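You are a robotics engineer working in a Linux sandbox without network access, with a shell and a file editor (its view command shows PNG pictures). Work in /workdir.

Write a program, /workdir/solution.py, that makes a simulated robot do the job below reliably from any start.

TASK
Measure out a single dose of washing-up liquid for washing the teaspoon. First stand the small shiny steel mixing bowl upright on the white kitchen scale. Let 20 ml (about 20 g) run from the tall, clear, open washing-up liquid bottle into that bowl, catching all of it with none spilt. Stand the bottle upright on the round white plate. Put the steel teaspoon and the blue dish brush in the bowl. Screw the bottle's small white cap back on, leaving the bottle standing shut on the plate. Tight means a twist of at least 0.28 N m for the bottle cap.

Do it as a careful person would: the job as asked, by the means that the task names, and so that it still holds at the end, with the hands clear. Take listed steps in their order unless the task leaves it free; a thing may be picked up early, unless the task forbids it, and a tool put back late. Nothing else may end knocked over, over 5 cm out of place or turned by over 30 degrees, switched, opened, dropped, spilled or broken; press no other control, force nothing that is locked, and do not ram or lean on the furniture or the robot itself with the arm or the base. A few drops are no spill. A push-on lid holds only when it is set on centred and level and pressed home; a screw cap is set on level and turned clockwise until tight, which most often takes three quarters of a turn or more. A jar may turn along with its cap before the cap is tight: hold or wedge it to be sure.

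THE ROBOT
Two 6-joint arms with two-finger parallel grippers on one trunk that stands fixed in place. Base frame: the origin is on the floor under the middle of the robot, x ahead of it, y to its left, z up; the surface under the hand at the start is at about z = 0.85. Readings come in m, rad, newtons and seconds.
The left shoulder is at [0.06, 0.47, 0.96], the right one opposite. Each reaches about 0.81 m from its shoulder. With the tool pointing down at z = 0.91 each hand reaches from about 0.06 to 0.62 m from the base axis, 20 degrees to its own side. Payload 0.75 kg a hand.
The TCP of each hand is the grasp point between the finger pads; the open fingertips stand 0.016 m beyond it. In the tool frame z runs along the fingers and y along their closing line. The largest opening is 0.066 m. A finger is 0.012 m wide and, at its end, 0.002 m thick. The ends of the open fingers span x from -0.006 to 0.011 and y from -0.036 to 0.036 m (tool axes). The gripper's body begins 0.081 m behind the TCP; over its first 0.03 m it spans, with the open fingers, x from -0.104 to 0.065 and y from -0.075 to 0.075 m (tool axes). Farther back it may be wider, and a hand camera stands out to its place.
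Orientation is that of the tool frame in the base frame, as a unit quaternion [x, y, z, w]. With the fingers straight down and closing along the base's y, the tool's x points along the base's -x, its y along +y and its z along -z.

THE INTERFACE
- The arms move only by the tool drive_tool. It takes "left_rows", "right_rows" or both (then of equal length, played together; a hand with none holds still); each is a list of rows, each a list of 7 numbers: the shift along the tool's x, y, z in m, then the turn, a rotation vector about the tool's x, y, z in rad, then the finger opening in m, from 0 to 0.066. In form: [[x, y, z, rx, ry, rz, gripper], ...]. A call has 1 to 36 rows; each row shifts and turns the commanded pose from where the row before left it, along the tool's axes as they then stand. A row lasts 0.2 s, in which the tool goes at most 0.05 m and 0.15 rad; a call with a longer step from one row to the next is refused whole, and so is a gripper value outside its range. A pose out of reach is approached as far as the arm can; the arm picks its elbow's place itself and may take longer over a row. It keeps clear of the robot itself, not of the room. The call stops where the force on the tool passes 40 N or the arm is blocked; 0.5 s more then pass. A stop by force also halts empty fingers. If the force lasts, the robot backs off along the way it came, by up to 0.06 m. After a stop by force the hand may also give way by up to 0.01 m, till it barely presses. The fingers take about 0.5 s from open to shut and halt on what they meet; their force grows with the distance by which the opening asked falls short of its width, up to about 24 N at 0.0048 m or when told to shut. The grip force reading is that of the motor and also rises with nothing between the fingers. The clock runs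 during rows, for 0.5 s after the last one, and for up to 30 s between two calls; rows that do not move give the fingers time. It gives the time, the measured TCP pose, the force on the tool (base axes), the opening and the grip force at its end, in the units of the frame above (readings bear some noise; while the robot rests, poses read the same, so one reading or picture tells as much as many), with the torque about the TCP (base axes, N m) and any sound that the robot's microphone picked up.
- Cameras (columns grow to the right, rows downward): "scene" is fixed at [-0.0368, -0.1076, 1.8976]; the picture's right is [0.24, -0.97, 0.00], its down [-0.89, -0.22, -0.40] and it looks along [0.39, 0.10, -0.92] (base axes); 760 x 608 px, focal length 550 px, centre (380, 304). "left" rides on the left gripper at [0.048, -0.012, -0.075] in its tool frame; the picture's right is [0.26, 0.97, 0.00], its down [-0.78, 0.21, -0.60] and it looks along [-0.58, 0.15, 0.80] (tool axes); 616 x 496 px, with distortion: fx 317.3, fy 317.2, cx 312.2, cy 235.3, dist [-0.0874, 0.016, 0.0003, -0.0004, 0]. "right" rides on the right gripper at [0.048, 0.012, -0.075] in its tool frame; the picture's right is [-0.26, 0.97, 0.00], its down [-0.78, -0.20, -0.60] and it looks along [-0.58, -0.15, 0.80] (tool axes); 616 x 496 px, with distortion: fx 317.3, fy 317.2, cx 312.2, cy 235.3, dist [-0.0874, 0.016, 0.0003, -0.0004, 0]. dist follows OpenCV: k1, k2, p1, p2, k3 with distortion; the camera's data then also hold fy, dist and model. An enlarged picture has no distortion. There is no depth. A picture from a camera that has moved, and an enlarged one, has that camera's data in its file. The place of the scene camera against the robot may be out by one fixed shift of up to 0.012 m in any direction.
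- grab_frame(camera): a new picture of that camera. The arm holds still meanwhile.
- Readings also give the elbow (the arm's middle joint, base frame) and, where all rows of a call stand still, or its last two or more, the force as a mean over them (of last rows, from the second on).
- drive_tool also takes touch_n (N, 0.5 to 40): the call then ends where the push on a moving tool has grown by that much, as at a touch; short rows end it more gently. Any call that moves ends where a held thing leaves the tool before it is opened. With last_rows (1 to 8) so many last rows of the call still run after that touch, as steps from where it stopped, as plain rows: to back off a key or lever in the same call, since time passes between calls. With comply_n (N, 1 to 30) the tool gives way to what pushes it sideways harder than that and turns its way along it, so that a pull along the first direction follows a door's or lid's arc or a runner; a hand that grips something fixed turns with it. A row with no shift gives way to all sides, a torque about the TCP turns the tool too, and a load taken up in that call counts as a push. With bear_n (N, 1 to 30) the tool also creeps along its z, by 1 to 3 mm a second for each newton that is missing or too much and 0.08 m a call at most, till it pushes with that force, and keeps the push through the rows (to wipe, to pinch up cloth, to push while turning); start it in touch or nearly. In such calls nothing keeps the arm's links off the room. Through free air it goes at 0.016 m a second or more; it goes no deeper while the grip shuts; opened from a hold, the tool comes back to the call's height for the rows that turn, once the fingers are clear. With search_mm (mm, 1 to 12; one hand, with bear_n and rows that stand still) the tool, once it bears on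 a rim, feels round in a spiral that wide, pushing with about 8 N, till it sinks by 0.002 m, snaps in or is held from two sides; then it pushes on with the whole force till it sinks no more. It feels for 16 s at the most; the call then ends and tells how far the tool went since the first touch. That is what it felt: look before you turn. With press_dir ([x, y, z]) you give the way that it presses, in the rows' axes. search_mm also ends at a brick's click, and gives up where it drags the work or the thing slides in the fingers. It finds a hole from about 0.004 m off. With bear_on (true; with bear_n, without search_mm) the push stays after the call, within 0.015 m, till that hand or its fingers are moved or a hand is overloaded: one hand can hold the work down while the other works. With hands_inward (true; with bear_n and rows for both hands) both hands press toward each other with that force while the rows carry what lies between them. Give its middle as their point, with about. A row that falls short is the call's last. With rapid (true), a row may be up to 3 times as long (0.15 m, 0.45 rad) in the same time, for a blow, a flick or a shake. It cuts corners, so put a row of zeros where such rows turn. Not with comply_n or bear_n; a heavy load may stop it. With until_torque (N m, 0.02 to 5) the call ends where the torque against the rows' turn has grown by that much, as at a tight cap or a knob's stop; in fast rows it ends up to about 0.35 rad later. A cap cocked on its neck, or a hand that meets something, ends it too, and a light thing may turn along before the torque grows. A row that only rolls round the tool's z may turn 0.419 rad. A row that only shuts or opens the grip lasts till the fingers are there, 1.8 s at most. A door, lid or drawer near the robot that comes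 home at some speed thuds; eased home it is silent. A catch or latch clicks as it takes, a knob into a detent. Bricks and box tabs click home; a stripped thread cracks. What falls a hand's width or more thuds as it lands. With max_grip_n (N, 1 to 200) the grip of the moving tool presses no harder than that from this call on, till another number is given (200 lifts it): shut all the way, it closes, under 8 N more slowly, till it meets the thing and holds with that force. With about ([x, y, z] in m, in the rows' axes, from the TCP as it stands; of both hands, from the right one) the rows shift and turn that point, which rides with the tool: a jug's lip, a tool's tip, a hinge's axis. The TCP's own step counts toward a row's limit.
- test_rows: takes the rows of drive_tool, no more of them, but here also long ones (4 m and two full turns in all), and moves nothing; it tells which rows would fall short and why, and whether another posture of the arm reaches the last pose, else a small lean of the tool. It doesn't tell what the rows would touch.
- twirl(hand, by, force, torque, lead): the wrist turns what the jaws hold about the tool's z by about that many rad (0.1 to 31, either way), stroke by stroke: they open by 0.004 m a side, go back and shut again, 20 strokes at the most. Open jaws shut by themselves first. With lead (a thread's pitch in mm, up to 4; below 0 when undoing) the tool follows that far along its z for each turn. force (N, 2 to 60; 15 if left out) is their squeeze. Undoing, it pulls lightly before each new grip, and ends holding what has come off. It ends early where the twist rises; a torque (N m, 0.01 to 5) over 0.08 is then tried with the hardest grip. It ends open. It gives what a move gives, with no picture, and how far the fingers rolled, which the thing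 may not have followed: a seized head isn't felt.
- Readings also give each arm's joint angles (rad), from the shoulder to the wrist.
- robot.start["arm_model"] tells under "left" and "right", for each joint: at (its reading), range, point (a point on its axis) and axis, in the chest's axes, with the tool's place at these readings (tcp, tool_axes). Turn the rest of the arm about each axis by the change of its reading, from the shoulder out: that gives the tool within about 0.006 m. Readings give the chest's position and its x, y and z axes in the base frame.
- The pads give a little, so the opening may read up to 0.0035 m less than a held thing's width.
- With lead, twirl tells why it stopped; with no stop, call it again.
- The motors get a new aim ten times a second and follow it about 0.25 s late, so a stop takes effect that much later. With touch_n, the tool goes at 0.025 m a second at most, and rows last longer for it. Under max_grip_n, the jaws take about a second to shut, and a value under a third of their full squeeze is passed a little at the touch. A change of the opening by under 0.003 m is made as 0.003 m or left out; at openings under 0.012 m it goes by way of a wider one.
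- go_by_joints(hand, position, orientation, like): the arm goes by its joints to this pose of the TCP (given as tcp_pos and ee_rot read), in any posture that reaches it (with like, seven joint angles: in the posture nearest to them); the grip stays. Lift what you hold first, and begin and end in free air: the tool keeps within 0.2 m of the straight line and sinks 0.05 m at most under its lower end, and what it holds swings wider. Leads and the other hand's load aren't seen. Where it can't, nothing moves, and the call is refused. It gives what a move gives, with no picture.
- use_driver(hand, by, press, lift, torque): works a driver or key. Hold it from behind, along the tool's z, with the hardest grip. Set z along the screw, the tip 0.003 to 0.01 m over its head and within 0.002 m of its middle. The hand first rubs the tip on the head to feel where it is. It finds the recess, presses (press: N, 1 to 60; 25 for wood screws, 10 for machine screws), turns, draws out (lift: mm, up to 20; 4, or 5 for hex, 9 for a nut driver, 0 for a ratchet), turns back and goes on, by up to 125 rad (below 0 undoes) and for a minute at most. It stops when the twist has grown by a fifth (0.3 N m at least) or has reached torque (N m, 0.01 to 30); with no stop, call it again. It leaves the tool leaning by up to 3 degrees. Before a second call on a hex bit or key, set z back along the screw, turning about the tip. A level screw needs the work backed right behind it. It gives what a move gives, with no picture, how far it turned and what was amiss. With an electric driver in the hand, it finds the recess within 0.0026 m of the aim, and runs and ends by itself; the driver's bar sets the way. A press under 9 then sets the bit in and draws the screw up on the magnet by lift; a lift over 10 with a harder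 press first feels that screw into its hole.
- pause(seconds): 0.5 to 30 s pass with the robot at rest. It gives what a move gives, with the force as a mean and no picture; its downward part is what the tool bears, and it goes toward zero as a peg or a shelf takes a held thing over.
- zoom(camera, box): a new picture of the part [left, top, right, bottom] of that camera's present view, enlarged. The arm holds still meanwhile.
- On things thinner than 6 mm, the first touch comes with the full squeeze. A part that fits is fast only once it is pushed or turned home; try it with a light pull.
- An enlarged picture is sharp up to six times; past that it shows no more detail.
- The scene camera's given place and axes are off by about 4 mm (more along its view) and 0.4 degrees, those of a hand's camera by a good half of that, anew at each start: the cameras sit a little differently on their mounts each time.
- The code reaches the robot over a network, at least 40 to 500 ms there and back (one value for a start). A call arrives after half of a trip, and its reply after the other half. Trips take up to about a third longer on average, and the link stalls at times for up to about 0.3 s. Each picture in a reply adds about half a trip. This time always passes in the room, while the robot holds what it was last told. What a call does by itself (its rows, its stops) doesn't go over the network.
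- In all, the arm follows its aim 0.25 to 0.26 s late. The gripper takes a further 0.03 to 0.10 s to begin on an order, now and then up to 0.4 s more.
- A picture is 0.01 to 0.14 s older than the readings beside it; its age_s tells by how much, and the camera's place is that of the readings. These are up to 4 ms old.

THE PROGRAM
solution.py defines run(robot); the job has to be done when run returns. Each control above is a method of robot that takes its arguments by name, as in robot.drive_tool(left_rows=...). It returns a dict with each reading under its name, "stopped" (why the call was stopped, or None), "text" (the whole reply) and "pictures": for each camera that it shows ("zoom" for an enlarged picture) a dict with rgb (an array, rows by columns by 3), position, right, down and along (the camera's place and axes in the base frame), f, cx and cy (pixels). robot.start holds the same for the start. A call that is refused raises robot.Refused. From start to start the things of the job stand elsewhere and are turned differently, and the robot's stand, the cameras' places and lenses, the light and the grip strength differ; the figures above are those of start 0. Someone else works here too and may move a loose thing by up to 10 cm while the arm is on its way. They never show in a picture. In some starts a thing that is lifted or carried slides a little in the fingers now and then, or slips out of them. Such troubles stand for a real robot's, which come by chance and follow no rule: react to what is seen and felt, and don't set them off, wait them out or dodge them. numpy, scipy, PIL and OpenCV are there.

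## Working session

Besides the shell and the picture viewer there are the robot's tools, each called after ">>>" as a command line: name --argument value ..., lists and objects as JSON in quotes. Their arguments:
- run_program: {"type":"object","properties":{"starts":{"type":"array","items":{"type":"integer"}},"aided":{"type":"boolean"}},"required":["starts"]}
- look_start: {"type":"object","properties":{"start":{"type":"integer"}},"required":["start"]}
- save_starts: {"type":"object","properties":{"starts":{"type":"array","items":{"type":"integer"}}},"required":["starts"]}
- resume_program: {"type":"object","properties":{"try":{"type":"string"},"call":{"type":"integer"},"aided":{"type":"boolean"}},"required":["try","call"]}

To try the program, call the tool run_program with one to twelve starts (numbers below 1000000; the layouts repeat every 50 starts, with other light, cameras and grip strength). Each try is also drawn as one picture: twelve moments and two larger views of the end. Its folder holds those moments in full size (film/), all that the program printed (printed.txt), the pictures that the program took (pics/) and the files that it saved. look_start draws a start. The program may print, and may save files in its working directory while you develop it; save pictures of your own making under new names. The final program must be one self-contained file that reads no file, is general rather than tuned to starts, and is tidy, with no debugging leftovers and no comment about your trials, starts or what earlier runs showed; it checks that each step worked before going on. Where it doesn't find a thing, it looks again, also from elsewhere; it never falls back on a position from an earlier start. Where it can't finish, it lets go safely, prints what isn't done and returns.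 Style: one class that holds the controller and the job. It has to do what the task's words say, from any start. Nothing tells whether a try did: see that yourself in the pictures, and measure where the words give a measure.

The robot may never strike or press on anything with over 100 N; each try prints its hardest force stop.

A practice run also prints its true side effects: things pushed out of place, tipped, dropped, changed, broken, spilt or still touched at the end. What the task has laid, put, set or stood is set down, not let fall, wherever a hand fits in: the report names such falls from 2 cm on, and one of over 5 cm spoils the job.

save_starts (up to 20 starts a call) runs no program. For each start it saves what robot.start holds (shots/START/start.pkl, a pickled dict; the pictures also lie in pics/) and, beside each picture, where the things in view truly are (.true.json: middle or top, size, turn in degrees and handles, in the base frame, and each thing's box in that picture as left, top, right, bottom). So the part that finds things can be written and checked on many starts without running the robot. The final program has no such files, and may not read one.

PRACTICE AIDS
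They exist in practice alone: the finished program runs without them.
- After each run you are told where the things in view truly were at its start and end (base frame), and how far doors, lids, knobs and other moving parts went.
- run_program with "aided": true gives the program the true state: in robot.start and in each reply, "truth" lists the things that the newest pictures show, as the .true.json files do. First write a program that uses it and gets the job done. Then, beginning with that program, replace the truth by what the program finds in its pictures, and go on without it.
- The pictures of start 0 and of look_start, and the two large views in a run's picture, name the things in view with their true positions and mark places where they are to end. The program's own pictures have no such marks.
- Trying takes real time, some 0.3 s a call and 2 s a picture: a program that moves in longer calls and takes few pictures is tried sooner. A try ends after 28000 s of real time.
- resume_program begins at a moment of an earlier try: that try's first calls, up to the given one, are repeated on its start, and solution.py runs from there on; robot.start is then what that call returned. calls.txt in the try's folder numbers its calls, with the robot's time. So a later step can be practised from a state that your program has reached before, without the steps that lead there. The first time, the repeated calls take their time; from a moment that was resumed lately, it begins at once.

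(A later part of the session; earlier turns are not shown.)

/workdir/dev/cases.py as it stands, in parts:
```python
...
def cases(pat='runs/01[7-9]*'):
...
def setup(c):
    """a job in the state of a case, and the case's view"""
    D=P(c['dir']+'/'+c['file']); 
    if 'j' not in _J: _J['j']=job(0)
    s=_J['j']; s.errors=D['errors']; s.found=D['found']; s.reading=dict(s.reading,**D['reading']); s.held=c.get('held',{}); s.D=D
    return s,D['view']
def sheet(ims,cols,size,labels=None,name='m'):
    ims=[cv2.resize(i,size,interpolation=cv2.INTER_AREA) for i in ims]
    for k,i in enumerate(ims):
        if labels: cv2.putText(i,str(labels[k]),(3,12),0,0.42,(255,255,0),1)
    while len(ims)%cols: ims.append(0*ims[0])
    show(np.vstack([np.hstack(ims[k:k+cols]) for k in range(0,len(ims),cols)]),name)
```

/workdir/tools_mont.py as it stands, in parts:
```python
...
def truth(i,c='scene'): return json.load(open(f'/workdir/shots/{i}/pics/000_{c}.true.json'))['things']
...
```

```bash
cd /workdir && cat src/f_job.py
```

```text
    # ------------------------------------------------------------------ the steps of the job

    def survey(self):
        """Find the things and calibrate the cameras and the arms."""
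        for name in ("scale", "plate", "bottle", "bowl"):
            self.find(name)
        self.obstacles["rest"] = [(*self.spot(self.found["scale"], [x, y, 0])[:2], radius, COUNTER + height)
                                  for x, y, radius, height in TAKEN]
        for hand in HANDS:
            self.park(hand)
        self.draw_map()
        for hand in HANDS:
            self.calibrate(hand)
            self.park(hand)
        for name in BALLS:
            self.find(name)

    def stand_bowl(self):
        """Take the bowl by its rim and stand it on the scale."""
        def grips(bowl):
            toward = self.bearing(SHOULDER["left"] - bowl[:3])
            for swing, roll in itertools.product(np.arange(-60, 61, 15) * DEG, (-90 * DEG, 90 * DEG)):
                axes = self.tool(toward + swing + np.pi, 78 * DEG, roll)
                point = bowl[:3] + 0.099 * self.heading(toward + swing) + 0.09 * UP
                yield 0.3 * abs(swing), [(point - 0.06 * axes[:, 2], axes), (point, axes)]

        def settings():
            for aside, yaw in itertools.product((0, 0.008, 0.016, 0.022), np.arange(-60, 61, 15) * DEG):
                point, axes = self.holding_at("left", self.spot(self.found["scale"], [0, aside, PAN_HEIGHT]), self.found["bowl"][3] + yaw)
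                yield 25 * aside + 0.2 * abs(yaw), [(point + 0.04 * UP, axes), (point, axes)]

        if self.find("bowl")[2] == COUNTER:
            self.move("left", *self.reach_for("left", "bowl", grips, 0.05), step=0.012, within=0.002)
            self.lift("left", "bowl", 0.06, 0.003, 0.016)
            over, (point, axes) = self.choose("left", settings(), ["scale"], from_here=True)[1]
            self.move("left", over, step=0.015)
            self.check_grip("left", "bowl", 0.003, 0.016)
            self.lower("left", point, axes, 0.012, 0.001)
            self.let_go("left", 0.045)
            self.withdraw("left", -0.06 * axes[:, 2])
            self.park("left")
        if self.apart(self.find("bowl"), self.found["scale"]) > 0.032:
            raise RuntimeError("the bowl isn't on the scale")

    def work_place(self):
        """The nearest place for the plate at which the left hand reaches the bottle and the right one its neck."""
        plate, scale = self.found["plate"][:3], self.found["scale"]
        places = plate + np.array([[x, y, 0] for x in np.arange(-0.2, 0.051, 0.005) for y in np.arange(-0.1, 0.3, 0.005)])
        left, right = (np.linalg.norm((places - SHOULDER[hand])[:, :2], axis=1) for hand in HANDS)
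        faults = (left - 0.785).clip(0) + (right - 0.4).clip(0) + (scale[0] + FRONT_EDGE + 0.05 - places[:, 0]).clip(0)
        for name in set(self.found) & set(self.obstacles) - {"plate"}:
            if self.apart(self.found[name], plate) > 0.06:
                posts = np.array(self.obstacles[name])
                room = (np.linalg.norm(places[:, None, :2] - posts[:, :2], axis=2) - posts[:, 2]).min(1)
                faults += 2 * (PLATE_RADIUS + 0.01 - room).clip(0)
        return places[np.argmin(np.linalg.norm(places - plate, axis=1) + 10 * faults)]

    def cap_grips(self, cap, pitches=(90,)):
        toward = self.bearing(cap[:3] - SHOULDER["right"])
        for pitch, swing in itertools.product(pitches, np.array([0, -20, 20, -45, 45, -90, 90]) * DEG):
            axes = self.tool(toward + swing, pitch * DEG)
            point = cap[:3] + (0.003 + self.tip_depth(axes, 0.033)) * UP
            point -= (point[2] - cap[2] - 0.014) * np.tan((90 - pitch) * DEG) * self.heading(toward + swing)
            yield 0.02 * (90 - pitch) + 0.2 * abs(swing), [(point + 0.055 * UP, axes), (point, axes)]

    def lay_cap_ready(self):
        """Move the cap to where the right hand can take it from above once the bottle stands on the plate."""
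        plate, scale = self.find("plate")[:3], self.found["scale"]

        def handy(point):
            swing = self.wrap(self.bearing(point - SHOULDER["right"]) - self.bearing(plate - SHOULDER["right"]))
            return 0.3 < self.apart(point, SHOULDER["right"]) < 0.54 and swing < -0.33 and self.apart(point, plate) > 0.145

        def settings():
            cap = self.found["cap"]
            for x, y in itertools.product(np.arange(FRONT_EDGE + 0.06, FREE_DEPTH, 0.02), np.arange(-0.85, -0.25, 0.02)):
                target = self.spot(scale, [x, y, 0])
                if handy(target) and all(self.apart(target, post) > post[2] + 0.08 for post in self.obstacles["rest"]):
                    swing = self.bearing(target - SHOULDER["right"]) - self.bearing(cap[:3] - SHOULDER["right"])
                    point, axes = self.holding_at("right", target, cap[3] + swing)
                    yield 5 * self.apart(target, cap), [(point + 0.05 * UP, axes), (point, axes)]

        if handy(self.find("cap")[:3]):
            return
        grips = self.reach_for("right", "cap", lambda cap: self.cap_grips(cap, (90, 80, 70, 60, 50)), OPEN)
        self.move("right", *grips, step=0.012, within=0.0015)
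        self.lift("right", "cap", 0.05, 0.026, 0.036)
        over, (point, axes) = self.choose("right", settings(), ["counter"], from_here=True)[1]
        self.move("right", over)
        self.check_grip("right", "cap", 0.026, 0.036)
        self.lower("right", point, axes, 0.01, 0.003)
        self.let_go("right", OPEN)
        self.withdraw("right", 0.055 * UP)
        self.find_again("cap", "right")
        self.park("right")

    @staticmethod
    def wrist_up(q):
        """Whether the wrist is bent the way that leaves its roll free for pouring."""
        return q[4] < 0

    def body_grips(self, bottle):
        for azimuth, height in itertools.product(bottle[3] + np.array([0, np.pi]), (0.15, 0.165)):
            axes = self.tool(azimuth, 0)
            point = bottle[:3] + height * UP + 0.004 * axes[:, 2]
            yield 20 * (height - 0.15), [(point - 0.095 * axes[:, 2], axes), (point, axes), (point + 0.06 * UP, axes)]

    def turn_bottle(self, yaw):
        """Turn the standing bottle toward having its length along yaw. Its neck is oval and falls in line with the fingers."""
        def grips(bottle):
            neck, angle = bottle[:3] + (BOTTLE_HEIGHT - 0.009) * UP, self.wrap(yaw - bottle[3], np.pi)
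            for end, askew, short, pitch in itertools.product((0, np.pi), *np.radians([(0, 20, 40, 55), (0, 10, 25, 45), (0, 10, 20, 30)])):
                first, last = (self.tool(bottle[3] + end + np.sign(angle) * turn, pitch) for turn in (askew, abs(angle) - short))
                if askew <= abs(angle) - short > 0.2:
                    yield (0.6 * askew + 3 * short + pitch,
                           [(neck - 0.07 * first[:, 2], first), (neck, first), (neck, last), (neck - 0.07 * last[:, 2], last)])

        ready, first, last, clear = self.reach_for("right", "bottle", grips, OPEN, self.wrist_up)
        self.move("right", ready, first, step=0.012, within=0.003)
        self.fingers("right", 0)
        self.check_grip("right", "bottle", 0.007, 0.032)
        self.move("right", last, step=0.006, free=False)
        self.fingers("right", OPEN)
        self.note("bottle", np.r_[self.found["bottle"][:3], self.bearing(last[1][:, 2])])
        self.move("right", clear, step=0.012, free=False)
        self.park("right")
        self.find("bottle")

    def take_bottle(self):
        """Take the bottle across its narrow side, having turned it first if that can't be reached."""
        for _ in range(3):
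            bottle = self.find("bottle")
            try:
                ready, grip, _ = self.reach_for("right", "bottle", self.body_grips, OPEN, self.wrist_up)
            except RuntimeError:
                self.turn_bottle(self.bearing(self.found["bottle"][:3] - SHOULDER["right"]))
                continue
            self.move("right", ready, grip, step=0.012, within=0.002)
            return self.lift("right", "bottle", 0.06, 0.032, 0.047)
        raise RuntimeError("the bottle can't be taken")

    def watch_scale(self):
        """Point the left hand's camera at the display."""
        def stations():
            for side in (38, 25, 50, 10):
                toward = self.found["scale"][3] - side * DEG
                point = self.spot(self.found["scale"], DISPLAY) - 0.164 * self.heading(toward) + 0.16 * UP
                yield 0.01 * abs(side - 38), [(point, self.tool(toward, 80 * DEG))]

        self.grip["left"] = OPEN
        self.travel("left", self.choose("left", stations())[0])
        return self.grab("left")

    def dose(self):
        """Tip the bottle over the bowl in short dips, each a little further, until the scale shows the dose."""
        def pourings(bowl):
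            length = BOTTLE_HEIGHT + self.held["right"][1][0] * -1
            for azimuth in np.arange(-10, 61, 5) * DEG:
                point = bowl[:3] - (length + 0.025) * self.heading(azimuth + np.pi / 2) + 0.185 * UP
                poses = [(point + 0.01 * UP, self.tool(azimuth, 0))] + [(point, self.tool(azimuth, 0, -tilt * DEG)) for tilt in (70, 118)]
                yield abs(azimuth - 15 * DEG), poses

        if "right" not in self.held:
            self.take_bottle()
        q, (upright, tipped, _) = self.choose("right", pourings(self.find_again("bowl", "scene")))
        view = self.watch_scale()
        if self.empty_weight is None:
            self.empty_weight = self.weigh(view)
        self.travel("right", q)
        self.move("right", tipped, within=0.003)
        tilt, poured, level = 80 * DEG, self.weigh(view) - self.empty_weight, self.joints("right")[5] + 70 * DEG
        while poured < DOSE and tilt < 117 * DEG:
            self.check_grip("right", "bottle", 0.032, 0.047)
            dip, rest = (np.r_[self.joints("right")[:5], level - angle] for angle in (tilt, tilt - 7 * DEG))
            self.follow("right", self.sweep(self.joints("right"), dip, 0.09) + [dip] * 2 + [rest] * 4, free=False)
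            gained = self.weigh(view) - self.empty_weight - poured
            poured += gained
            wanted = np.clip((DOSE - poured) / 2.2, 1, 3.5)
            tilt += DEG * (0.65 * (wanted ** 0.67 - max(gained, 0) ** 0.67) + 0.04 * gained)
            self.dosed(tilt, gained, poured)
        self.move("right", tipped, free=False)
        self.ask("pause", seconds=1.5)
        self.move("right", upright, free=False)
        poured = self.weigh(view) - self.empty_weight
        self.park("left")
        if poured < DOSE - 1:
            raise RuntimeError(f"only {poured} g ran from the bottle")

    def stand_bottle(self):
        """Stand the bottle in the middle of the plate, its length toward the left arm as far as that goes."""
        def settings(plate):
            wanted = self.bearing(plate[:3] - SHOULDER["left"])
            for yaw in np.arange(-180, 180, 5) * DEG:
                point, axes = self.holding_at("right", plate[:3] + PLATE_FLOOR * UP, yaw)
                yield 2 * abs(self.wrap(yaw - wanted, np.pi)), [(point + 0.06 * UP, axes), (point, axes)]

        if self.find("bottle")[2] == COUNTER if "right" not in self.held else False:
            self.take_bottle()
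        if "right" in self.held:
            for _ in range(4):
                planned = self.found["plate"]
                q, (_, (point, axes)) = self.choose("right", settings(planned), ["plate", "counter"])
                self.travel("right", q)
                if self.apart(self.find_again("plate", "scene"), planned) < 0.008:
                    break
            self.check_grip("right", "bottle", 0.032, 0.047)
            self.lower("right", point, axes, 0.012, 0.016)
            self.let_go("right", OPEN)
            self.withdraw("right", -0.085 * axes[:, 2], 0.17 * UP)
            self.park("right")
        if self.apart(self.find("bottle"), self.find("plate")) > 0.025:
            raise RuntimeError("the bottle isn't on the plate")

    def layings(self, bowl):
        """Ways to lay what the left hand holds in the bowl; the deeper it lies, the better."""
        _, offset, turn = self.held["left"]
        balls, count = self.gripper("left"), len(self.load["left"])
        draws = np.random.default_rng(0).uniform([-np.pi, -0.3, -1, -0.08, -0.03], [np.pi, 0.8, 1, 0.04, 0.03], (40000, 5))
        axes = Rotation.from_euler("ZYX", draws[:, :3]).as_matrix() @ turn.T
        points = Rotation.from_euler("z", draws[:, :1]).apply(np.c_[draws[:, 3:], 0 * draws[:, 0]]) - axes @ offset
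        middles = points[:, None] + balls[:, :3] @ axes.transpose(0, 2, 1)
        across, wall = np.linalg.norm(middles[..., :2], axis=2), np.linspace(0, BOWL_RADIUS, 200)
        needs = []
        for k, radius in enumerate(balls[:, 3] + np.where(np.arange(len(balls)) < count + 2, 0.003, 0.009)):
            far = np.linspace(0, 0.2, 200)[:, None]
            rests = np.interp(wall, *BOWL_INSIDE) + np.sqrt((radius ** 2 - (far - wall) ** 2).clip(0))
            needs.append(np.interp(across[:, k], far[:, 0], (rests * (np.abs(far - wall) < radius)).max(1)) - middles[:, k, 2])
        points[:, 2] += np.max(needs, axis=0)
        costs = 60 * (2 * np.max(needs, axis=0) - np.max(needs[:count], axis=0) + middles[:, :count, 2].mean(1))
        points += bowl[:3]
        good = (across[:, count - 1] < 0.09) & ((across[:, :count] < BOWL_RADIUS) | (middles[:, :count, 0] > 0.02)).all(1)
        good &= np.linalg.norm(points + 0.05 * UP - HAND * axes[:, :, 2] - SHOULDER["left"], axis=1) < 0.615
        for k in np.nonzero(good)[0]:
            back = 0.05 * UP - 0.03 * self.heading(self.bearing(bowl[:3] - SHOULDER["left"]))
            yield costs[k], [(points[k] + back + 0.03 * UP, axes[k]), (points[k] + 0.015 * UP, axes[k]), (points[k], axes[k])]

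    def put_in_bowl(self, name, along, above, slant, opening, least, most):
        """Take the spoon or the brush by its handle and lay it in the bowl."""
        def grips(thing):
            for end, lean, cant in itertools.product((0, np.pi), np.arange(-30, 31, 10) * DEG, np.arange(-24, 25, 6) * DEG):
                axes = self.tool(thing[3] + end, np.pi / 2 - lean) @ self.turn([cant, 0, 0])
                tips = self.spot(thing, [along, 0, 0.008])
                point = self.at_height(tips - 0.008 * axes[:, 2] - 0.002 * axes[:, 0], COUNTER + above + self.tip_depth(axes, opening))
                yield 2 * abs(lean * np.cos(end) - slant) + 3 * abs(cant) + 2 * (slant * np.cos(end) < 0), [(point + 0.055 * UP, axes), (point, axes)]

        self.find(name)
        ready, (point, axes) = self.reach_for("left", name, grips, OPEN)
        self.grip["left"] = opening
        self.move("left", ready, (point + 0.014 * UP, axes), step=0.012)
        self.lower("left", point, axes, 0.012, 0.012 if above == 0 else 0.001)
        self.lift("left", name, 0.06, least, most)
        for _ in range(4):
            planned = self.found["bowl"]
            q, poses = self.choose("left", self.layings(planned), ["bowl", "scale", "spoon"])
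            self.travel("left", q)
            if self.apart(self.find_again("bowl", "left"), planned) < 0.006:
                break
        self.check_grip("left", name, least, most)
        self.move("left", *poses, step=0.01, within=0.003)
        balls = self.body("left", self.joints("left"))[:len(self.load["left"])]
        self.let_go("left", self.gap("left") + 0.016)
        del self.obstacles[name]
        self.move("left", *poses[1::-1], step=0.012, free=False)
        self.obstacles[name] = [(x, y, radius + 0.03, z + radius + 0.01) for x, y, z, radius in balls]
        self.park("left")

    def slide_plate(self, target):
        """Push the plate, with the bottle on it, to a place with the two fingertips of the right hand."""
        def pushes(plate):
            toward = self.bearing(target - plate[:3])
            for pitch, roll in itertools.product((90, 82, 75, 68, 60, 52), (0, np.pi)):
                axes = self.tool(toward, pitch * DEG, roll)
                behind = (0.006 + self.tip_depth(axes, OPEN)) * UP - (0.102 + 0.01 * np.cos(pitch * DEG)) * self.heading(toward)
                start = plate[:3] + behind - 0.015 * self.heading(toward)
                yield 0.02 * (90 - pitch), [(start + 0.05 * UP, axes), (start, axes), (plate[:3] + behind, axes)]

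        *approach, (point, axes) = self.reach_for("right", "plate", pushes, OPEN)
        way = target - self.found["plate"][:3]
        if self.plate_home is None:
            self.plate_home = self.found["plate"][:3]
        self.move("right", *approach, step=0.012, within=0.003)
        self.move("right", (point + way, axes), step=0.005, free=False)
        for name in ("plate", "bottle") if self.found["bottle"][2] > COUNTER else ("plate",):
            self.note(name, self.found[name] + [*way, 0])
        back = -0.02 * self.heading(self.bearing(way))
        self.move("right", (point + way + back, axes), (point + way + back + 0.05 * UP, axes), step=0.012)
        self.park("right")

    def drag_plate(self, target):
        """Draw the empty plate to a place with the two fingertips of the right hand in its well."""
        def grips(plate):
            toward = self.bearing(target - plate[:3])
            for roll in (0, np.pi):
                point = plate[:3] + 0.04 * self.heading(toward) + (PLATE_FLOOR + 0.016) * UP
                yield 0, [(point + 0.06 * UP, self.tool(toward, np.pi / 2, roll)), (point + 0.002 * UP, self.tool(toward, np.pi / 2, roll))]

        _, (point, axes) = self.reach_for("right", "plate", grips, OPEN)
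        way = target - self.found["plate"][:3]
        if self.plate_home is None:
            self.plate_home = self.found["plate"][:3]
        self.lower("right", point, axes, 0.012, 0.01)
        way += 0.012 * self.heading(self.bearing(way))
        self.move("right", (point - 0.008 * UP, axes), (point - 0.008 * UP + way, axes), step=0.005, free=False)
        self.note("plate", np.r_[target, 0])
        self.move("right", (point + 0.06 * UP + way, axes), step=0.012, free=False)
        self.park("right")

    def bring_plate_near(self):
        """Slide the plate to where both hands reach a bottle on it, if it stands too far off."""
        for _ in range(3):
            if self.apart(self.find("plate"), self.work_place()) < 0.016:
                break
            (self.slide_plate if self.found["bottle"][2] > COUNTER else self.drag_plate)(self.work_place())

    def face_bottle(self):
        """Have the bottle's length point to the left arm."""
        for _ in range(2):
            bottle = self.find("bottle")
            wanted = self.bearing(bottle[:3] - SHOULDER["left"])
            if abs(self.wrap(bottle[3] - wanted, np.pi)) < 24 * DEG:
                break
            self.turn_bottle(wanted)

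    def steady_bottle(self):
        """Hold the standing bottle with the left hand."""
        def grips(bottle):
            toward = self.bearing(bottle[:3] - SHOULDER["left"])
            askew = self.wrap(bottle[3] - toward, np.pi)
            for share, short in itertools.product((1, 0.75, 0.5, 0.25), (0, 0.005, 0.01, 0.015)):
                axes = self.tool(toward + share * askew, 0)
                point = bottle[:3] + 0.125 * UP - short * axes[:, 2]
                yield 3 * (1 - share) * abs(askew) + 30 * short, [(point - 0.085 * axes[:, 2], axes), (point, axes)]

        self.move("left", *self.reach_for("left", "bottle", grips, OPEN, lambda q: abs(q[3]) < 1.7), step=0.008)
        self.fingers("left", 0)
        self.check_grip("left", "bottle", 0.032, 0.047)

    def set_cap_on(self):
        """Fetch the cap and let it down over the neck."""
        self.move("right", *self.reach_for("right", "cap", self.cap_grips, OPEN), step=0.012, within=0.001)
        self.lift("right", "cap", 0.05, 0.026, 0.036)
        mouth = self.found["bottle"][:3] + BOTTLE_HEIGHT * UP
        axes = self.tool(self.bearing(mouth - SHOULDER["right"]), np.pi / 2, -2.85)
        beside = mouth + 0.018 * UP - axes @ (self.held["right"][1] + [0.03, 0, 0])
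        self.travel("right", self.choose("right", [(0, [(beside, axes)])], ["bottle"])[0])
        mouth, offset = self.find_mouth(mouth), self.find_held_cap()
        point = mouth - axes @ offset
        self.move("right", (point + 0.014 * UP, axes), step=0.01)
        self.move("right", (point + 0.005 * UP, axes), step=0.005, within=0.001)
        self.lower("right", point - CAP_DEPTH * UP, axes, CAP_DEPTH + 0.005, 0.012)
        if self.pose("right")[0][2] > point[2] - CAP_DEPTH + 0.006:
            self.roll("right", 0, 1, bear_n=8, search_mm=6)
        if self.pose("right")[0][2] > point[2] - CAP_DEPTH + 0.006:
            self.move("right", (point + 0.014 * UP, axes), step=0.006, free=False)
            raise RuntimeError("the cap doesn't go over the neck")
        self.cap_on = True

    def tighten_cap(self):
        """Turn the cap clockwise until the twist is well past tight or the fingers slip on it."""
        twists, step = [], 0.2
        while self.joints("right")[5] < 2.7:
            self.roll("right", step, 0.1)
            twists.append(self.reading["right_ft_torque"][2])
            twist = np.array(twists) - np.median(twists[:9])
            self.twisted(twist)
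            if twist[-1] > 0.08:
                step = 0.07
            if twist[-1] > TIGHT + 0.29 or (twist.max() > 0.15 and twist.argmax() < len(twist) - 4):
                break
        self.cap_tight = twist.max() > TIGHT + 0.02

    def shut_bottle(self):
        self.bring_plate_near()
        self.face_bottle()
        self.steady_bottle()
        self.set_cap_on()
        self.tighten_cap()
        self.held.pop("right")
        self.load["right"] = np.zeros((0, 4))
        self.fingers("right", OPEN)
        self.note("bottle", self.found["bottle"])
        axes = self.pose("right")[1]
        self.withdraw("right", 0.045 * UP, 0.02 * UP + 0.05 * axes[:, 0], 0.02 * UP - 0.05 * axes[:, 0])
        self.park("right")
        self.fingers("left", OPEN)
        self.withdraw("left", -0.085 * self.pose("left")[1][:, 2])
        self.park("left")
        self.find("bottle")

    def return_plate(self):
        for _ in range(3):
            if self.plate_home is None or self.apart(self.find("plate"), self.plate_home) < 0.025:
                return
            self.slide_plate(self.plate_home)
        raise RuntimeError("the plate isn't back in its place")
```

```bash
cd /workdir && cat dev/hooks.py dev/x7.py dev/cases.py dev/off.py mk.sh
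```

```text
import pickle, time, os, json
np.set_printoptions(precision=4, suppress=True, linewidth=220)
class Dev(Job):
    def __init__(s, robot, state=None):
        s.lf=open('log.txt','w'); s.nv=0; s.truth={}; s.t0=time.time(); s.ncall=0
        if state:
            s.robot=robot; s.reading=dict(robot.start); s.restore('/workdir/runs/'+state+'.pkl')
            if not hasattr(s,'cameras'):
                st=pickle.load(open('/workdir/shots/5/start.pkl','rb')); s.reading=st; s.cameras={n:Job.view(s,n,p) for n,p in st['pictures'].items()}; s.reading=dict(robot.start)
        else: super().__init__(robot); s.note_truth(robot.start)
    @property
    def sc(s): return s.cameras['scene']
    def log(s,*a):
        print('[%d %.1f r%.0f]'%(s.ncall,s.reading['time_s'],time.time()-s.t0),*a,file=s.lf); s.lf.flush()
    def note_truth(s,o):
        t=o.get('truth') or []
        if isinstance(t,dict): t=t.get('things',[])
        s.now={a['name']:a for a in t}; s.truth.update(s.now)
    def ask(s,control,**k):
        o=super().ask(control,**k); s.ncall+=1
        if control in('grab_frame','zoom'): s.note_truth(o)
        extra={a:b for a,b in k.items() if not a.endswith('rows') and a not in('position','orientation','like','box','camera')}
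        if o.get('stopped') or (extra and control not in('go_by_joints','pause')): s.log('   call',control,extra,'stopped:',o.get('stopped'),'|',' ; '.join(l for l in o['text'].split('\n') if not l.startswith(('left_','right_','time_s','chest','truth')))[:400])
        return o
    def view(s,camera,picture):
        v=super().view(camera,picture); s.nv+=1; v['n']=s.nv; v['file']='v%03d_%s.pkl'%(s.ncall,camera)
        if picture is (s.robot.start.get('pictures') or {}).get(camera): return v
        pickle.dump(dict(view=v,errors=s.errors.copy(),truth=getattr(s,'now',None),all=dict(getattr(s,'truth',{})),found=dict(s.found),reading={k:a for k,a in s.reading.items() if k not in('pictures','arm_model','text','truth')}),open('v%03d_%s.pkl'%(s.ncall,camera),'wb'))
        return v
    def state(s,h,aim=None):
        p,R=s.pose(h); L=s.reading
        e='' if aim is None else 'err %s %s'%(((p-aim[0])*1e3).round(1),(s.turn_vector(R@aim[1].T)/DEG).round(1))
        return '%s p %s %s q %s F %s T %s gap %.4f %.0f'%(h[0],p,e,s.joints(h).round(2),L[h+'_wrist_force'],L[h+'_ft_torque'],L[h+'_finger_gap'],L[h+'_grasp_force'])
    def drive(s,h,path,*a,**k):
        r=super().drive(h,path,*a,**k); s.log('  drive',len(path),s.state(h,s.forward(h,path[-1]))); return r
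    def choose(s,h,options,*a,**k):
        t=time.time(); options=list(options)
        try: q,poses=super().choose(h,options,*a,**k)
        except RuntimeError: s.log('  choose NONE of',len(options),'%.1fs'%(time.time()-t)); raise
        s.log('  choose cost %.2f best %.2f'%(next(c for c,p in options if p is poses),min(c for c,p in options)),len(options),'q',q.round(2),'room %.3f'%s.clearance(h,s.trace(h,poses,q),a[0] if a else ()),'%.1fs'%(time.time()-t)); return q,poses
    def fingers(s,h,o,**k):
        super().fingers(h,o,**k); s.log('  fingers',o,s.state(h))
    def learn_from(s,v):
        t=time.time(); r=super().learn_from(v); e=s.errors; k=6+12*HANDS.index(v['camera'])
        s.log('learn',v['camera'],r,[(len(a[1]),round(float(np.abs(s.mark_misses(a,e)).mean()),2)) for a in s.sightings[-4:]] if r else '','scene',(e[:3]/DEG).round(2),(e[3:6]*1e3).round(1),'zeros',(e[k:k+6]/DEG).round(2),'mount',(e[k+6:k+9]/DEG).round(2),(e[k+9:k+12]*1e3).round(1),'%.1fs'%(time.time()-t)); return r
    def T(s,name):
        return next(v for k,v in s.truth.items() if k==name)
    def tr(s,name,cam='scene'):
        s.grab(cam); t=s.now.get(name); s.log('TRUTH',{k:v for k,v in (t or {}).items() if k not in('size',)}); return t
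    def save(s,name):
        d={k:v for k,v in s.__dict__.items() if k not in('robot','lf','reading','t0')}
        pickle.dump(d,open('state_%s.pkl'%name,'wb')); s.log('SAVED',name,'at call',s.ncall)
    def restore(s,path):
        s.__dict__.update(pickle.load(open(path,'rb')))
NAMES={'scale':'kitchen scale pan','plate':'side plate','bowl':'steel mixing bowl','bottle':'washing-up liquid bottle','cap':'bottle cap','spoon':'teaspoon','brush':'dish brush'}
def true_place(s,name):
    t=s.truth.get(NAMES[name])
    if t is None and name=='cap': return true_place(s,'scale')+[0,-0.3,0,0]
    c=t.get('centre') or t['top']
    return np.r_[c[:2],s.floor(name,c),0 if name in('scale','plate','bowl','cap') else t['yaw']*DEG]
def case(s,kind,name,view,near,got=None):
    with open('cases.pkl','ab') as f: pickle.dump(dict(kind=kind,name=name,file=view['file'],near=near,truth=s.truth.get(NAMES.get(name)),fresh=NAMES.get(name) in s.now,true=true_place(s,name) if name in NAMES else None,held=dict(s.held),got=got),f)
class Truth(Dev):
    def search(s,name,view):
        case(s,'search',name,view,None); return true_place(s,name)
    def locate(s,name,view,near):
        case(s,'locate',name,view,near); p=true_place(s,name)
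        if s.apart(p,near)>0.015: s.log('MOVED',name,near,p); return None
        return p
    def find_mouth(s,mouth):
        v=s.grab('right'); z=s.enlarge(v,mouth,0.03); case(s,'mouth','bottle',v,mouth); case(s,'mouthzoom','bottle',z,mouth)
        s.grab('scene'); return np.r_[true_place(s,'bottle')[:2],mouth[2]]
    def find_held_cap(s):
        v=s.grab('right'); case(s,'heldcap','cap',v,None); p,R=s.pose('right'); o=R.T@(np.array(s.truth['bottle cap']['centre'])-0.022*UP-p); s.log('held cap',o,s.held['right'][1]); return np.r_[o[:2],s.held['right'][1][2]]
def tell(s,*names):
    s.grab('scene'); s.log('TRUTH',[(n,[s.now.get(NAMES[n],{}).get(k) for k in('centre','yaw','tilt')]) for n in names])
Dev.dosed=lambda s,tilt,gained,poured: s.log('DOSE next %.2f gained %s poured %s'%(tilt/DEG,gained,poured),'q6 %.4f'%s.joints('right')[5])
def twisted(s,tw):
    s.log('TWIST %.3f left %.3f'%(tw[-1],s.reading['left_ft_torque'][2]))
    if tw[-1]>0.06: s.grab('right'); a=s.now.get('bottle cap',{}); b=s.now.get(NAMES['bottle'],{}); s.log('   cap',[a.get(k) for k in('centre','yaw','tilt')],'bottle',[b.get(k) for k in('centre','yaw','tilt')])
Dev.twisted=twisted
def steps(s):
    return [('survey',s.survey),('bowl',s.stand_bowl),('near',s.bring_plate_near),('stage',s.lay_cap_ready),('dose',s.dose),('stand',s.stand_bottle),('spoon',lambda:s.put_in_bowl('spoon',-0.012,0,0,0.03,0.001,0.014)),('brush',lambda:s.put_in_bowl('brush',-0.01,0.007,-20*DEG,0.045,0.008,0.028)),('shut',s.shut_bottle),('back',s.return_plate)]
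def play(s,first=None,skip=(),last=None):
    import traceback
    L=steps(s); names=[n for n,_ in L]
    for n,f in L[names.index(first) if first else 0:]:
        if n in skip: continue
        s.log('==== STEP',n)
        try: f()
        except Exception as e:
            s.log('FAILED',n,traceback.format_exc()); print('failed in',n,repr(e)[:120]); return
        s.save(n)
        if n==last: break
    print('done')
def run(robot):
    play(Truth(robot))
from dev.off import *
def cases(pat='runs/01[7-9]*'):
    out=[]
    for d in sorted(glob.glob('/workdir/'+pat)):
        if not os.path.exists(d+'/cases.pkl'): continue
        f=open(d+'/cases.pkl','rb')
        while 1:
            try: c=pickle.load(f); c['dir']=d; c['run']=os.path.basename(d); c['cam']=c['file'][5:-4]; out.append(c)
            except EOFError: break
    return out
_J={}
def setup(c):
    """a job in the state of a case, and the case's view"""
    D=P(c['dir']+'/'+c['file']); 
    if 'j' not in _J: _J['j']=job(0)
    s=_J['j']; s.errors=D['errors']; s.found=D['found']; s.reading=dict(s.reading,**D['reading']); s.held=c.get('held',{}); s.D=D
    return s,D['view']
def sheet(ims,cols,size,labels=None,name='m'):
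    ims=[cv2.resize(i,size,interpolation=cv2.INTER_AREA) for i in ims]
    for k,i in enumerate(ims):
        if labels: cv2.putText(i,str(labels[k]),(3,12),0,0.42,(255,255,0),1)
    while len(ims)%cols: ims.append(0*ims[0])
    show(np.vstack([np.hstack(ims[k:k+cols]) for k in range(0,len(ims),cols)]),name)
"""offline helpers: a Job without a robot"""
import sys,glob,pickle,numpy as np,cv2,os,time
sys.path.insert(0,'/workdir')
from tools_mont import load,truth,mont
src=''.join(open(f).read() for f in sorted(glob.glob('/workdir/src/[a-y]_*.py')))
open('/workdir/tmp/core_mod.py','w').write(src); sys.path.insert(0,'/workdir/tmp')
from core_mod import *
np.set_printoptions(precision=4, suppress=True, linewidth=220)
class NoRobot:
    class Refused(Exception): pass
    def __init__(s,start): s.start=start
def job(i=0): return Job(NoRobot(load(i)))
def P(f): return pickle.load(open(f,'rb'))
def show(im,name='m'): cv2.imwrite('/workdir/tmp/%s.png'%name,np.ascontiguousarray(im[...,::-1] if im.ndim==3 else im))
#!/bin/bash
cd /workdir; cat src/[a-y]_*.py > tmp/core.py
if [ -n "$1" ]; then cat tmp/core.py dev/hooks.py dev/$1.py > solution.py; else cat tmp/core.py src/z_run.py > solution.py; fi
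python3 -m py_compile solution.py && wc -l solution.py
```

View /workdir/tmp/m.png

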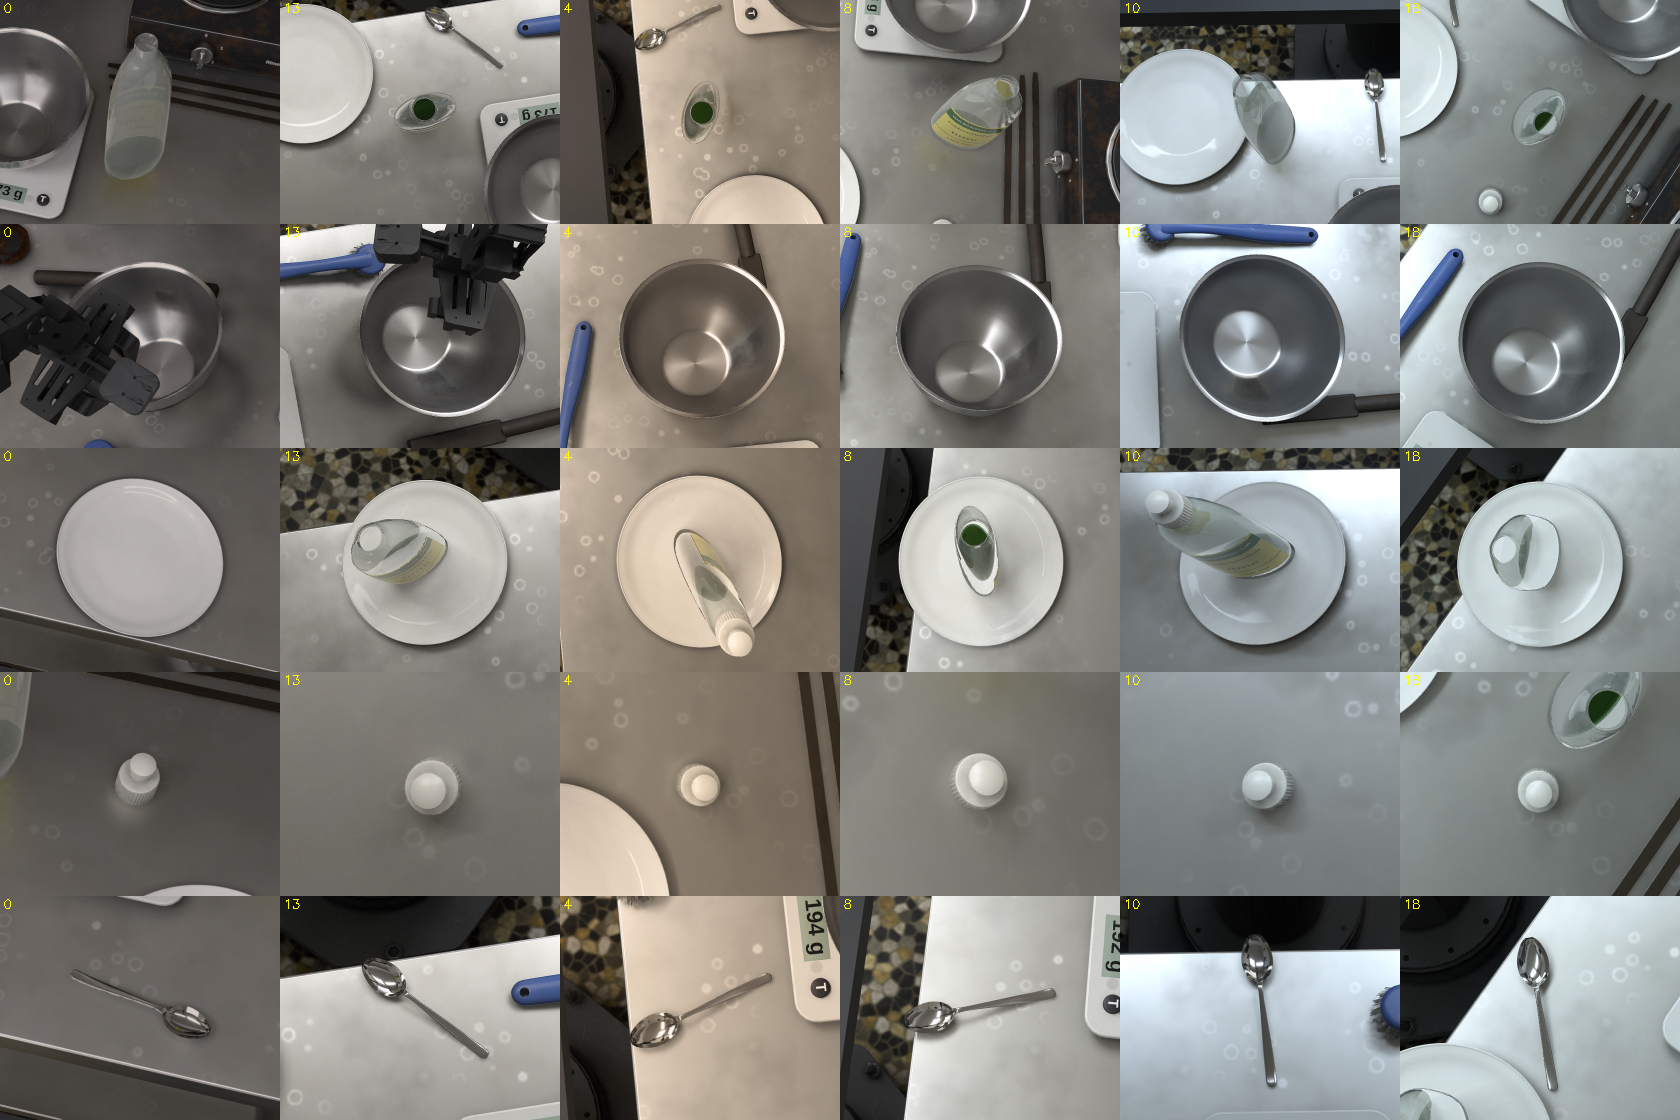

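```bash
cd /workdir && cat > tmp/a.py <<'E'
from dev.cases import *
C=cases()
ims=[];lab=[]
for name in('bottle','cap','bowl','plate','spoon','brush'):
    L=[c for c in C if c['kind']=='locate' and c['name']==name and c['cam']!='scene']
    n={'bottle':10,'cap':4,'bowl':4,'plate':2,'spoon':2,'brush':2}[name]
    for c in L[::max(1,len(L)//n)][:n]:
        s,v=setup(c); ims.append(v['rgb']); lab.append(c['run'][4:]+' '+c['file'][:6])
sheet(ims,6,(308,248),lab)
E
./py tmp/a.py
```

```text
(no output)
```

View /workdir/tmp/m.png

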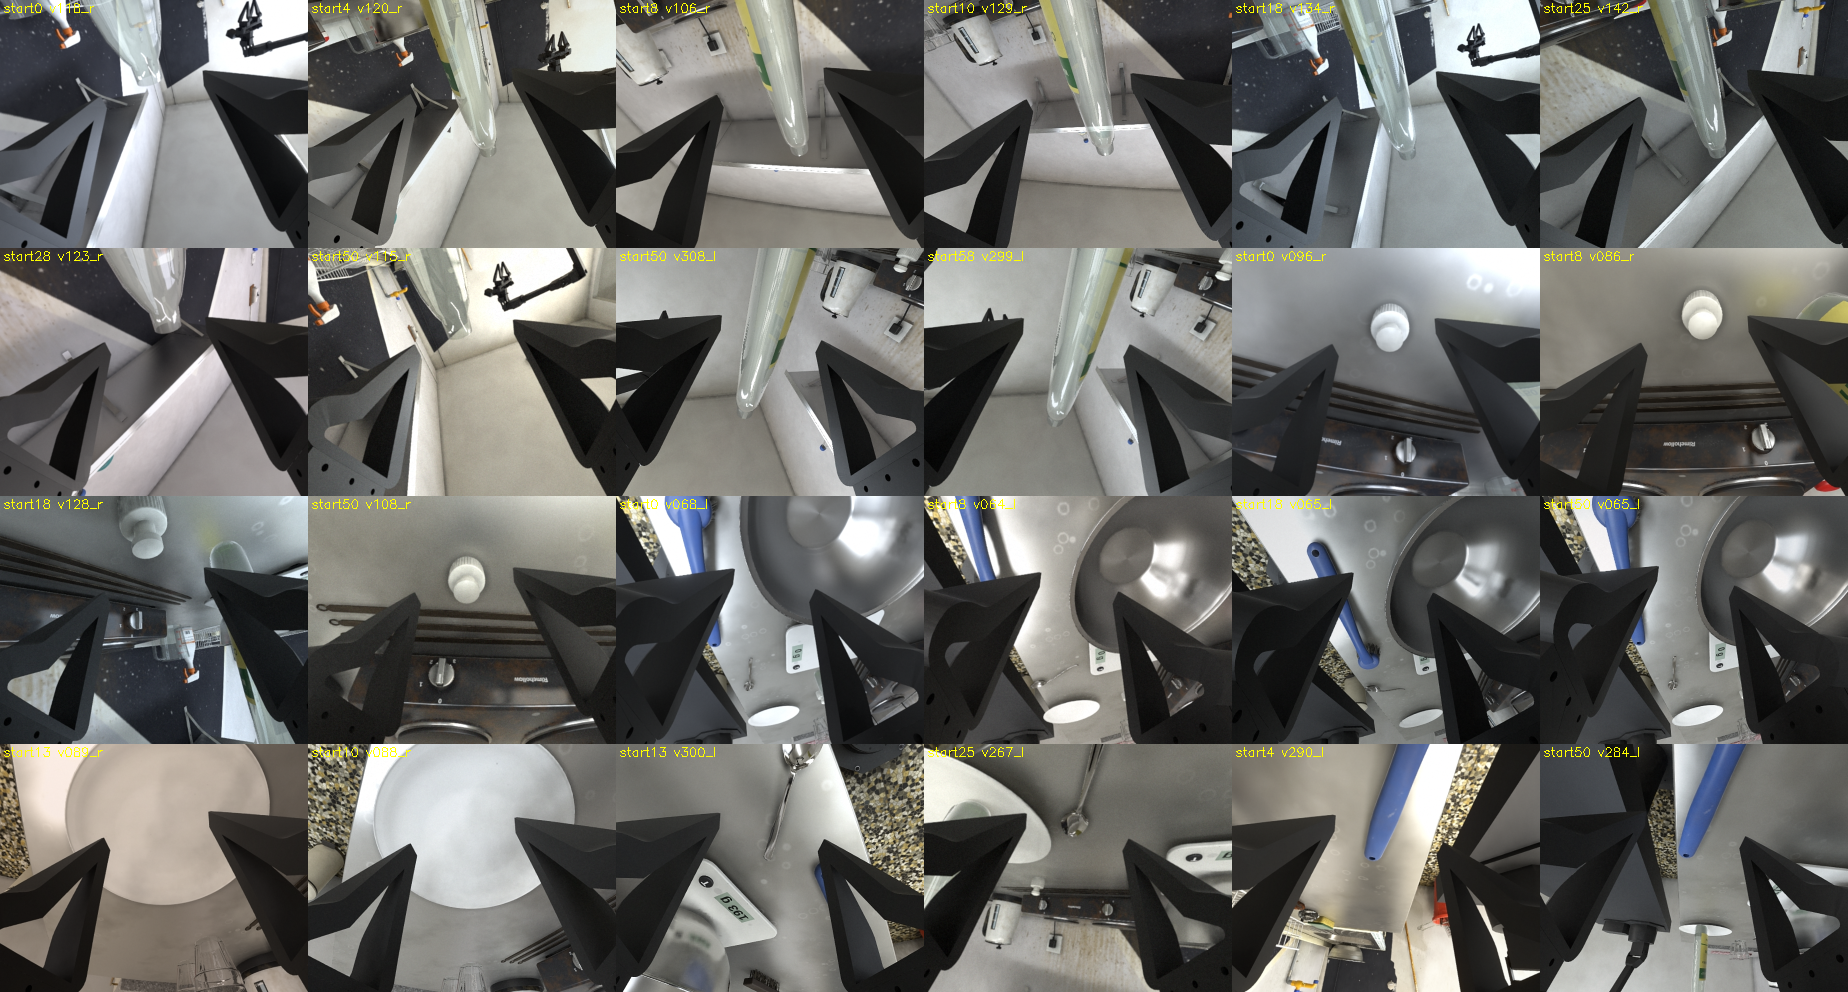

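```bash
cd /workdir && cat > tmp/a.py <<'E'
from dev.cases import *
C=cases()
ims=[];lab=[]
for kind in('mouth','mouthzoom'):
    for c in [c for c in C if c['kind']==kind][:4]:
        s,v=setup(c); ims.append(v['rgb']); lab.append(c['run'][4:]+' '+c['file'][:6])
sheet(ims,4,(480,386),lab)
E
./py tmp/a.py
```

```text
(no output)
```

View /workdir/tmp/m.png

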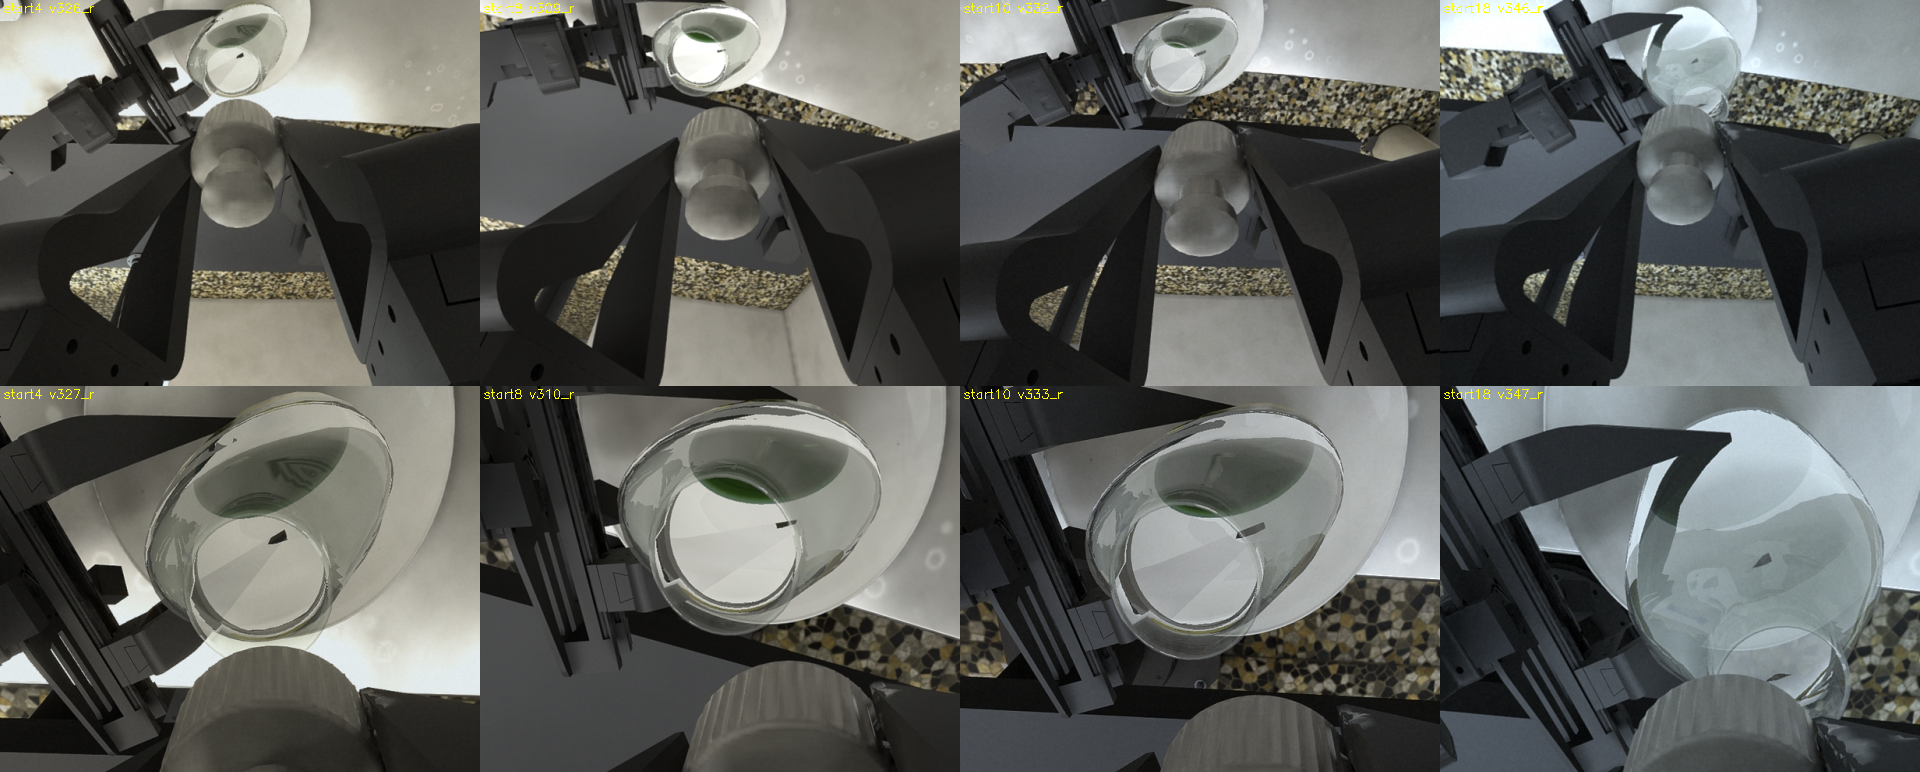

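```bash
cd /workdir && grep -h -H MOVED runs/01[78]*/log.txt | cut -c1-170; cat tools_mont.py; ./py - <<'E' 2>/dev/null || true
E
cat > tmp/a.py <<'E'
from dev.cases import *
import json
t=truth(0)
print(type(t)); 
for k in (t.values() if isinstance(t,dict) else t): print(k)
E
./py tmp/a.py | cut -c1-330
```

```text
runs/017_start0/log.txt:[68 107.7 r128] MOVED bowl [0.46 0.33 0.85 0.  ] [0.441 0.384 0.85  0.   ]
runs/017_start13/log.txt:[65 95.8 r117] MOVED bowl [0.56 0.28 0.85 0.  ] [0.509 0.333 0.85  0.   ]
runs/018_start9/log.txt:[280 476.4 r1158] MOVED brush [0.336  0.294  0.85   1.2915] [0.35   0.371  0.85   1.2915]
import pickle, numpy as np, cv2, sys, json
def load(i): return pickle.load(open(f'/workdir/shots/{i}/start.pkl','rb'))
def truth(i,c='scene'): return json.load(open(f'/workdir/shots/{i}/pics/000_{c}.true.json'))['things']
def mont(ims, cols, name):
    h=max(i.shape[0] for i in ims); w=max(i.shape[1] for i in ims)
    rows=(len(ims)+cols-1)//cols
    M=np.zeros((rows*h,cols*w,3),np.uint8)
    for k,im in enumerate(ims):
        if im.ndim==2: im=np.dstack([im]*3)
        M[k//cols*h:k//cols*h+im.shape[0],k%cols*w:k%cols*w+im.shape[1]]=im
    cv2.imwrite(name,M[...,::-1])
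def proj(p,P):
    d=np.asarray(P,float)-np.asarray(p['position']); z=d@np.asarray(p['along'])
    x=d@np.asarray(p['right'])/z; y=d@np.asarray(p['down'])/z
    if 'dist' in p and p['dist'] is not None:
        k1,k2,p1,p2,k3=p['dist']; r2=x*x+y*y; k=1+k1*r2+k2*r2*r2+k3*r2**3
        x,y=x*k+2*p1*x*y+p2*(r2+2*x*x), y*k+p1*(r2+2*y*y)+2*p2*x*y
    return np.stack([p['cx']+p['f']*x,p['cy']+p.get('fy',p['f'])*y],-1)
def topview(p,z=0.85,x0=0.15,x1=0.85,y0=-0.6,y1=0.65,res=0.002):
    X,Y=np.meshgrid(np.arange(x1,x0,-res),np.arange(y1,y0,-res),indexing='ij')
    uv=proj(p,np.stack([X,Y,np.full_like(X,z)],-1)).astype(np.float32)
    return cv2.remap(p['rgb'],uv[...,0],uv[...,1],cv2.INTER_CUBIC)
<class 'list'>
{'name': 'steel mixing bowl', 'centre': [0.46, 0.33, 0.9], 'size': [0.208, 0.205, 0.1], 'yaw': -90.0, 'tilt': 0, 'foot_top_z': [0.85, 0.95], 'box': [179, 179, 283, 272]}
{'name': 'kitchen scale pan', 'top': [0.518, 0.12, 0.868], 'size': [0.146, 0.14], 'yaw': -90.0}
{'name': 'washing-up liquid bottle', 'centre': [0.504, -0.043, 0.997], 'size': [0.086, 0.044, 0.293], 'yaw': 121.0, 'tilt': 0, 'foot_top_z': [0.85, 1.143], 'box': [395, 176, 440, 273]}
{'name': 'side plate', 'centre': [0.339, -0.263, 0.86], 'size': [0.2, 0.197, 0.02], 'yaw': -160.0, 'tilt': 0, 'foot_top_z': [0.85, 0.87], 'box': [455, 308, 558, 406]}
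{'name': 'teaspoon', 'centre': [0.298, 0.05, 0.857], 'size': [0.14, 0.029, 0.014], 'yaw': -102.0, 'tilt': 0, 'foot_top_z': [0.85, 0.864], 'handles': [[0.302, 0.069, 0.857]], 'box': [317, 327, 379, 358]}
{'name': 'dish brush', 'centre': [0.276, 0.31, 0.87], 'size': [0.25, 0.05, 0.039], 'yaw': 80.0, 'tilt': 0, 'foot_top_z': [0.85, 0.889], 'handles': [[0.265, 0.246, 0.863]], 'box': [167, 291, 278, 350]}
{'name': 'wire brush', 'centre': [0.545, 0.469, 0.87], 'size': [0.265, 0.03, 0.04], 'yaw': -86.0, 'tilt': 0, 'foot_top_z': [0.85, 0.89], 'box': [137, 187, 203, 199]}
{'name': 'faceted glass', 'centre': [0.57, -0.56, 0.895], 'size': [0.084, 0.082, 0.09], 'yaw': -90.0, 'tilt': 0, 'foot_top_z': [0.85, 0.94], 'box': [647, 249, 704, 300]}
{'name': 'faceted glass', 'centre': [0.58, -0.68, 0.895], 'size': [0.084, 0.082, 0.09], 'yaw': -90.0, 'tilt': 0, 'foot_top_z': [0.85, 0.94], 'box': [706, 270, 760, 299]}
```

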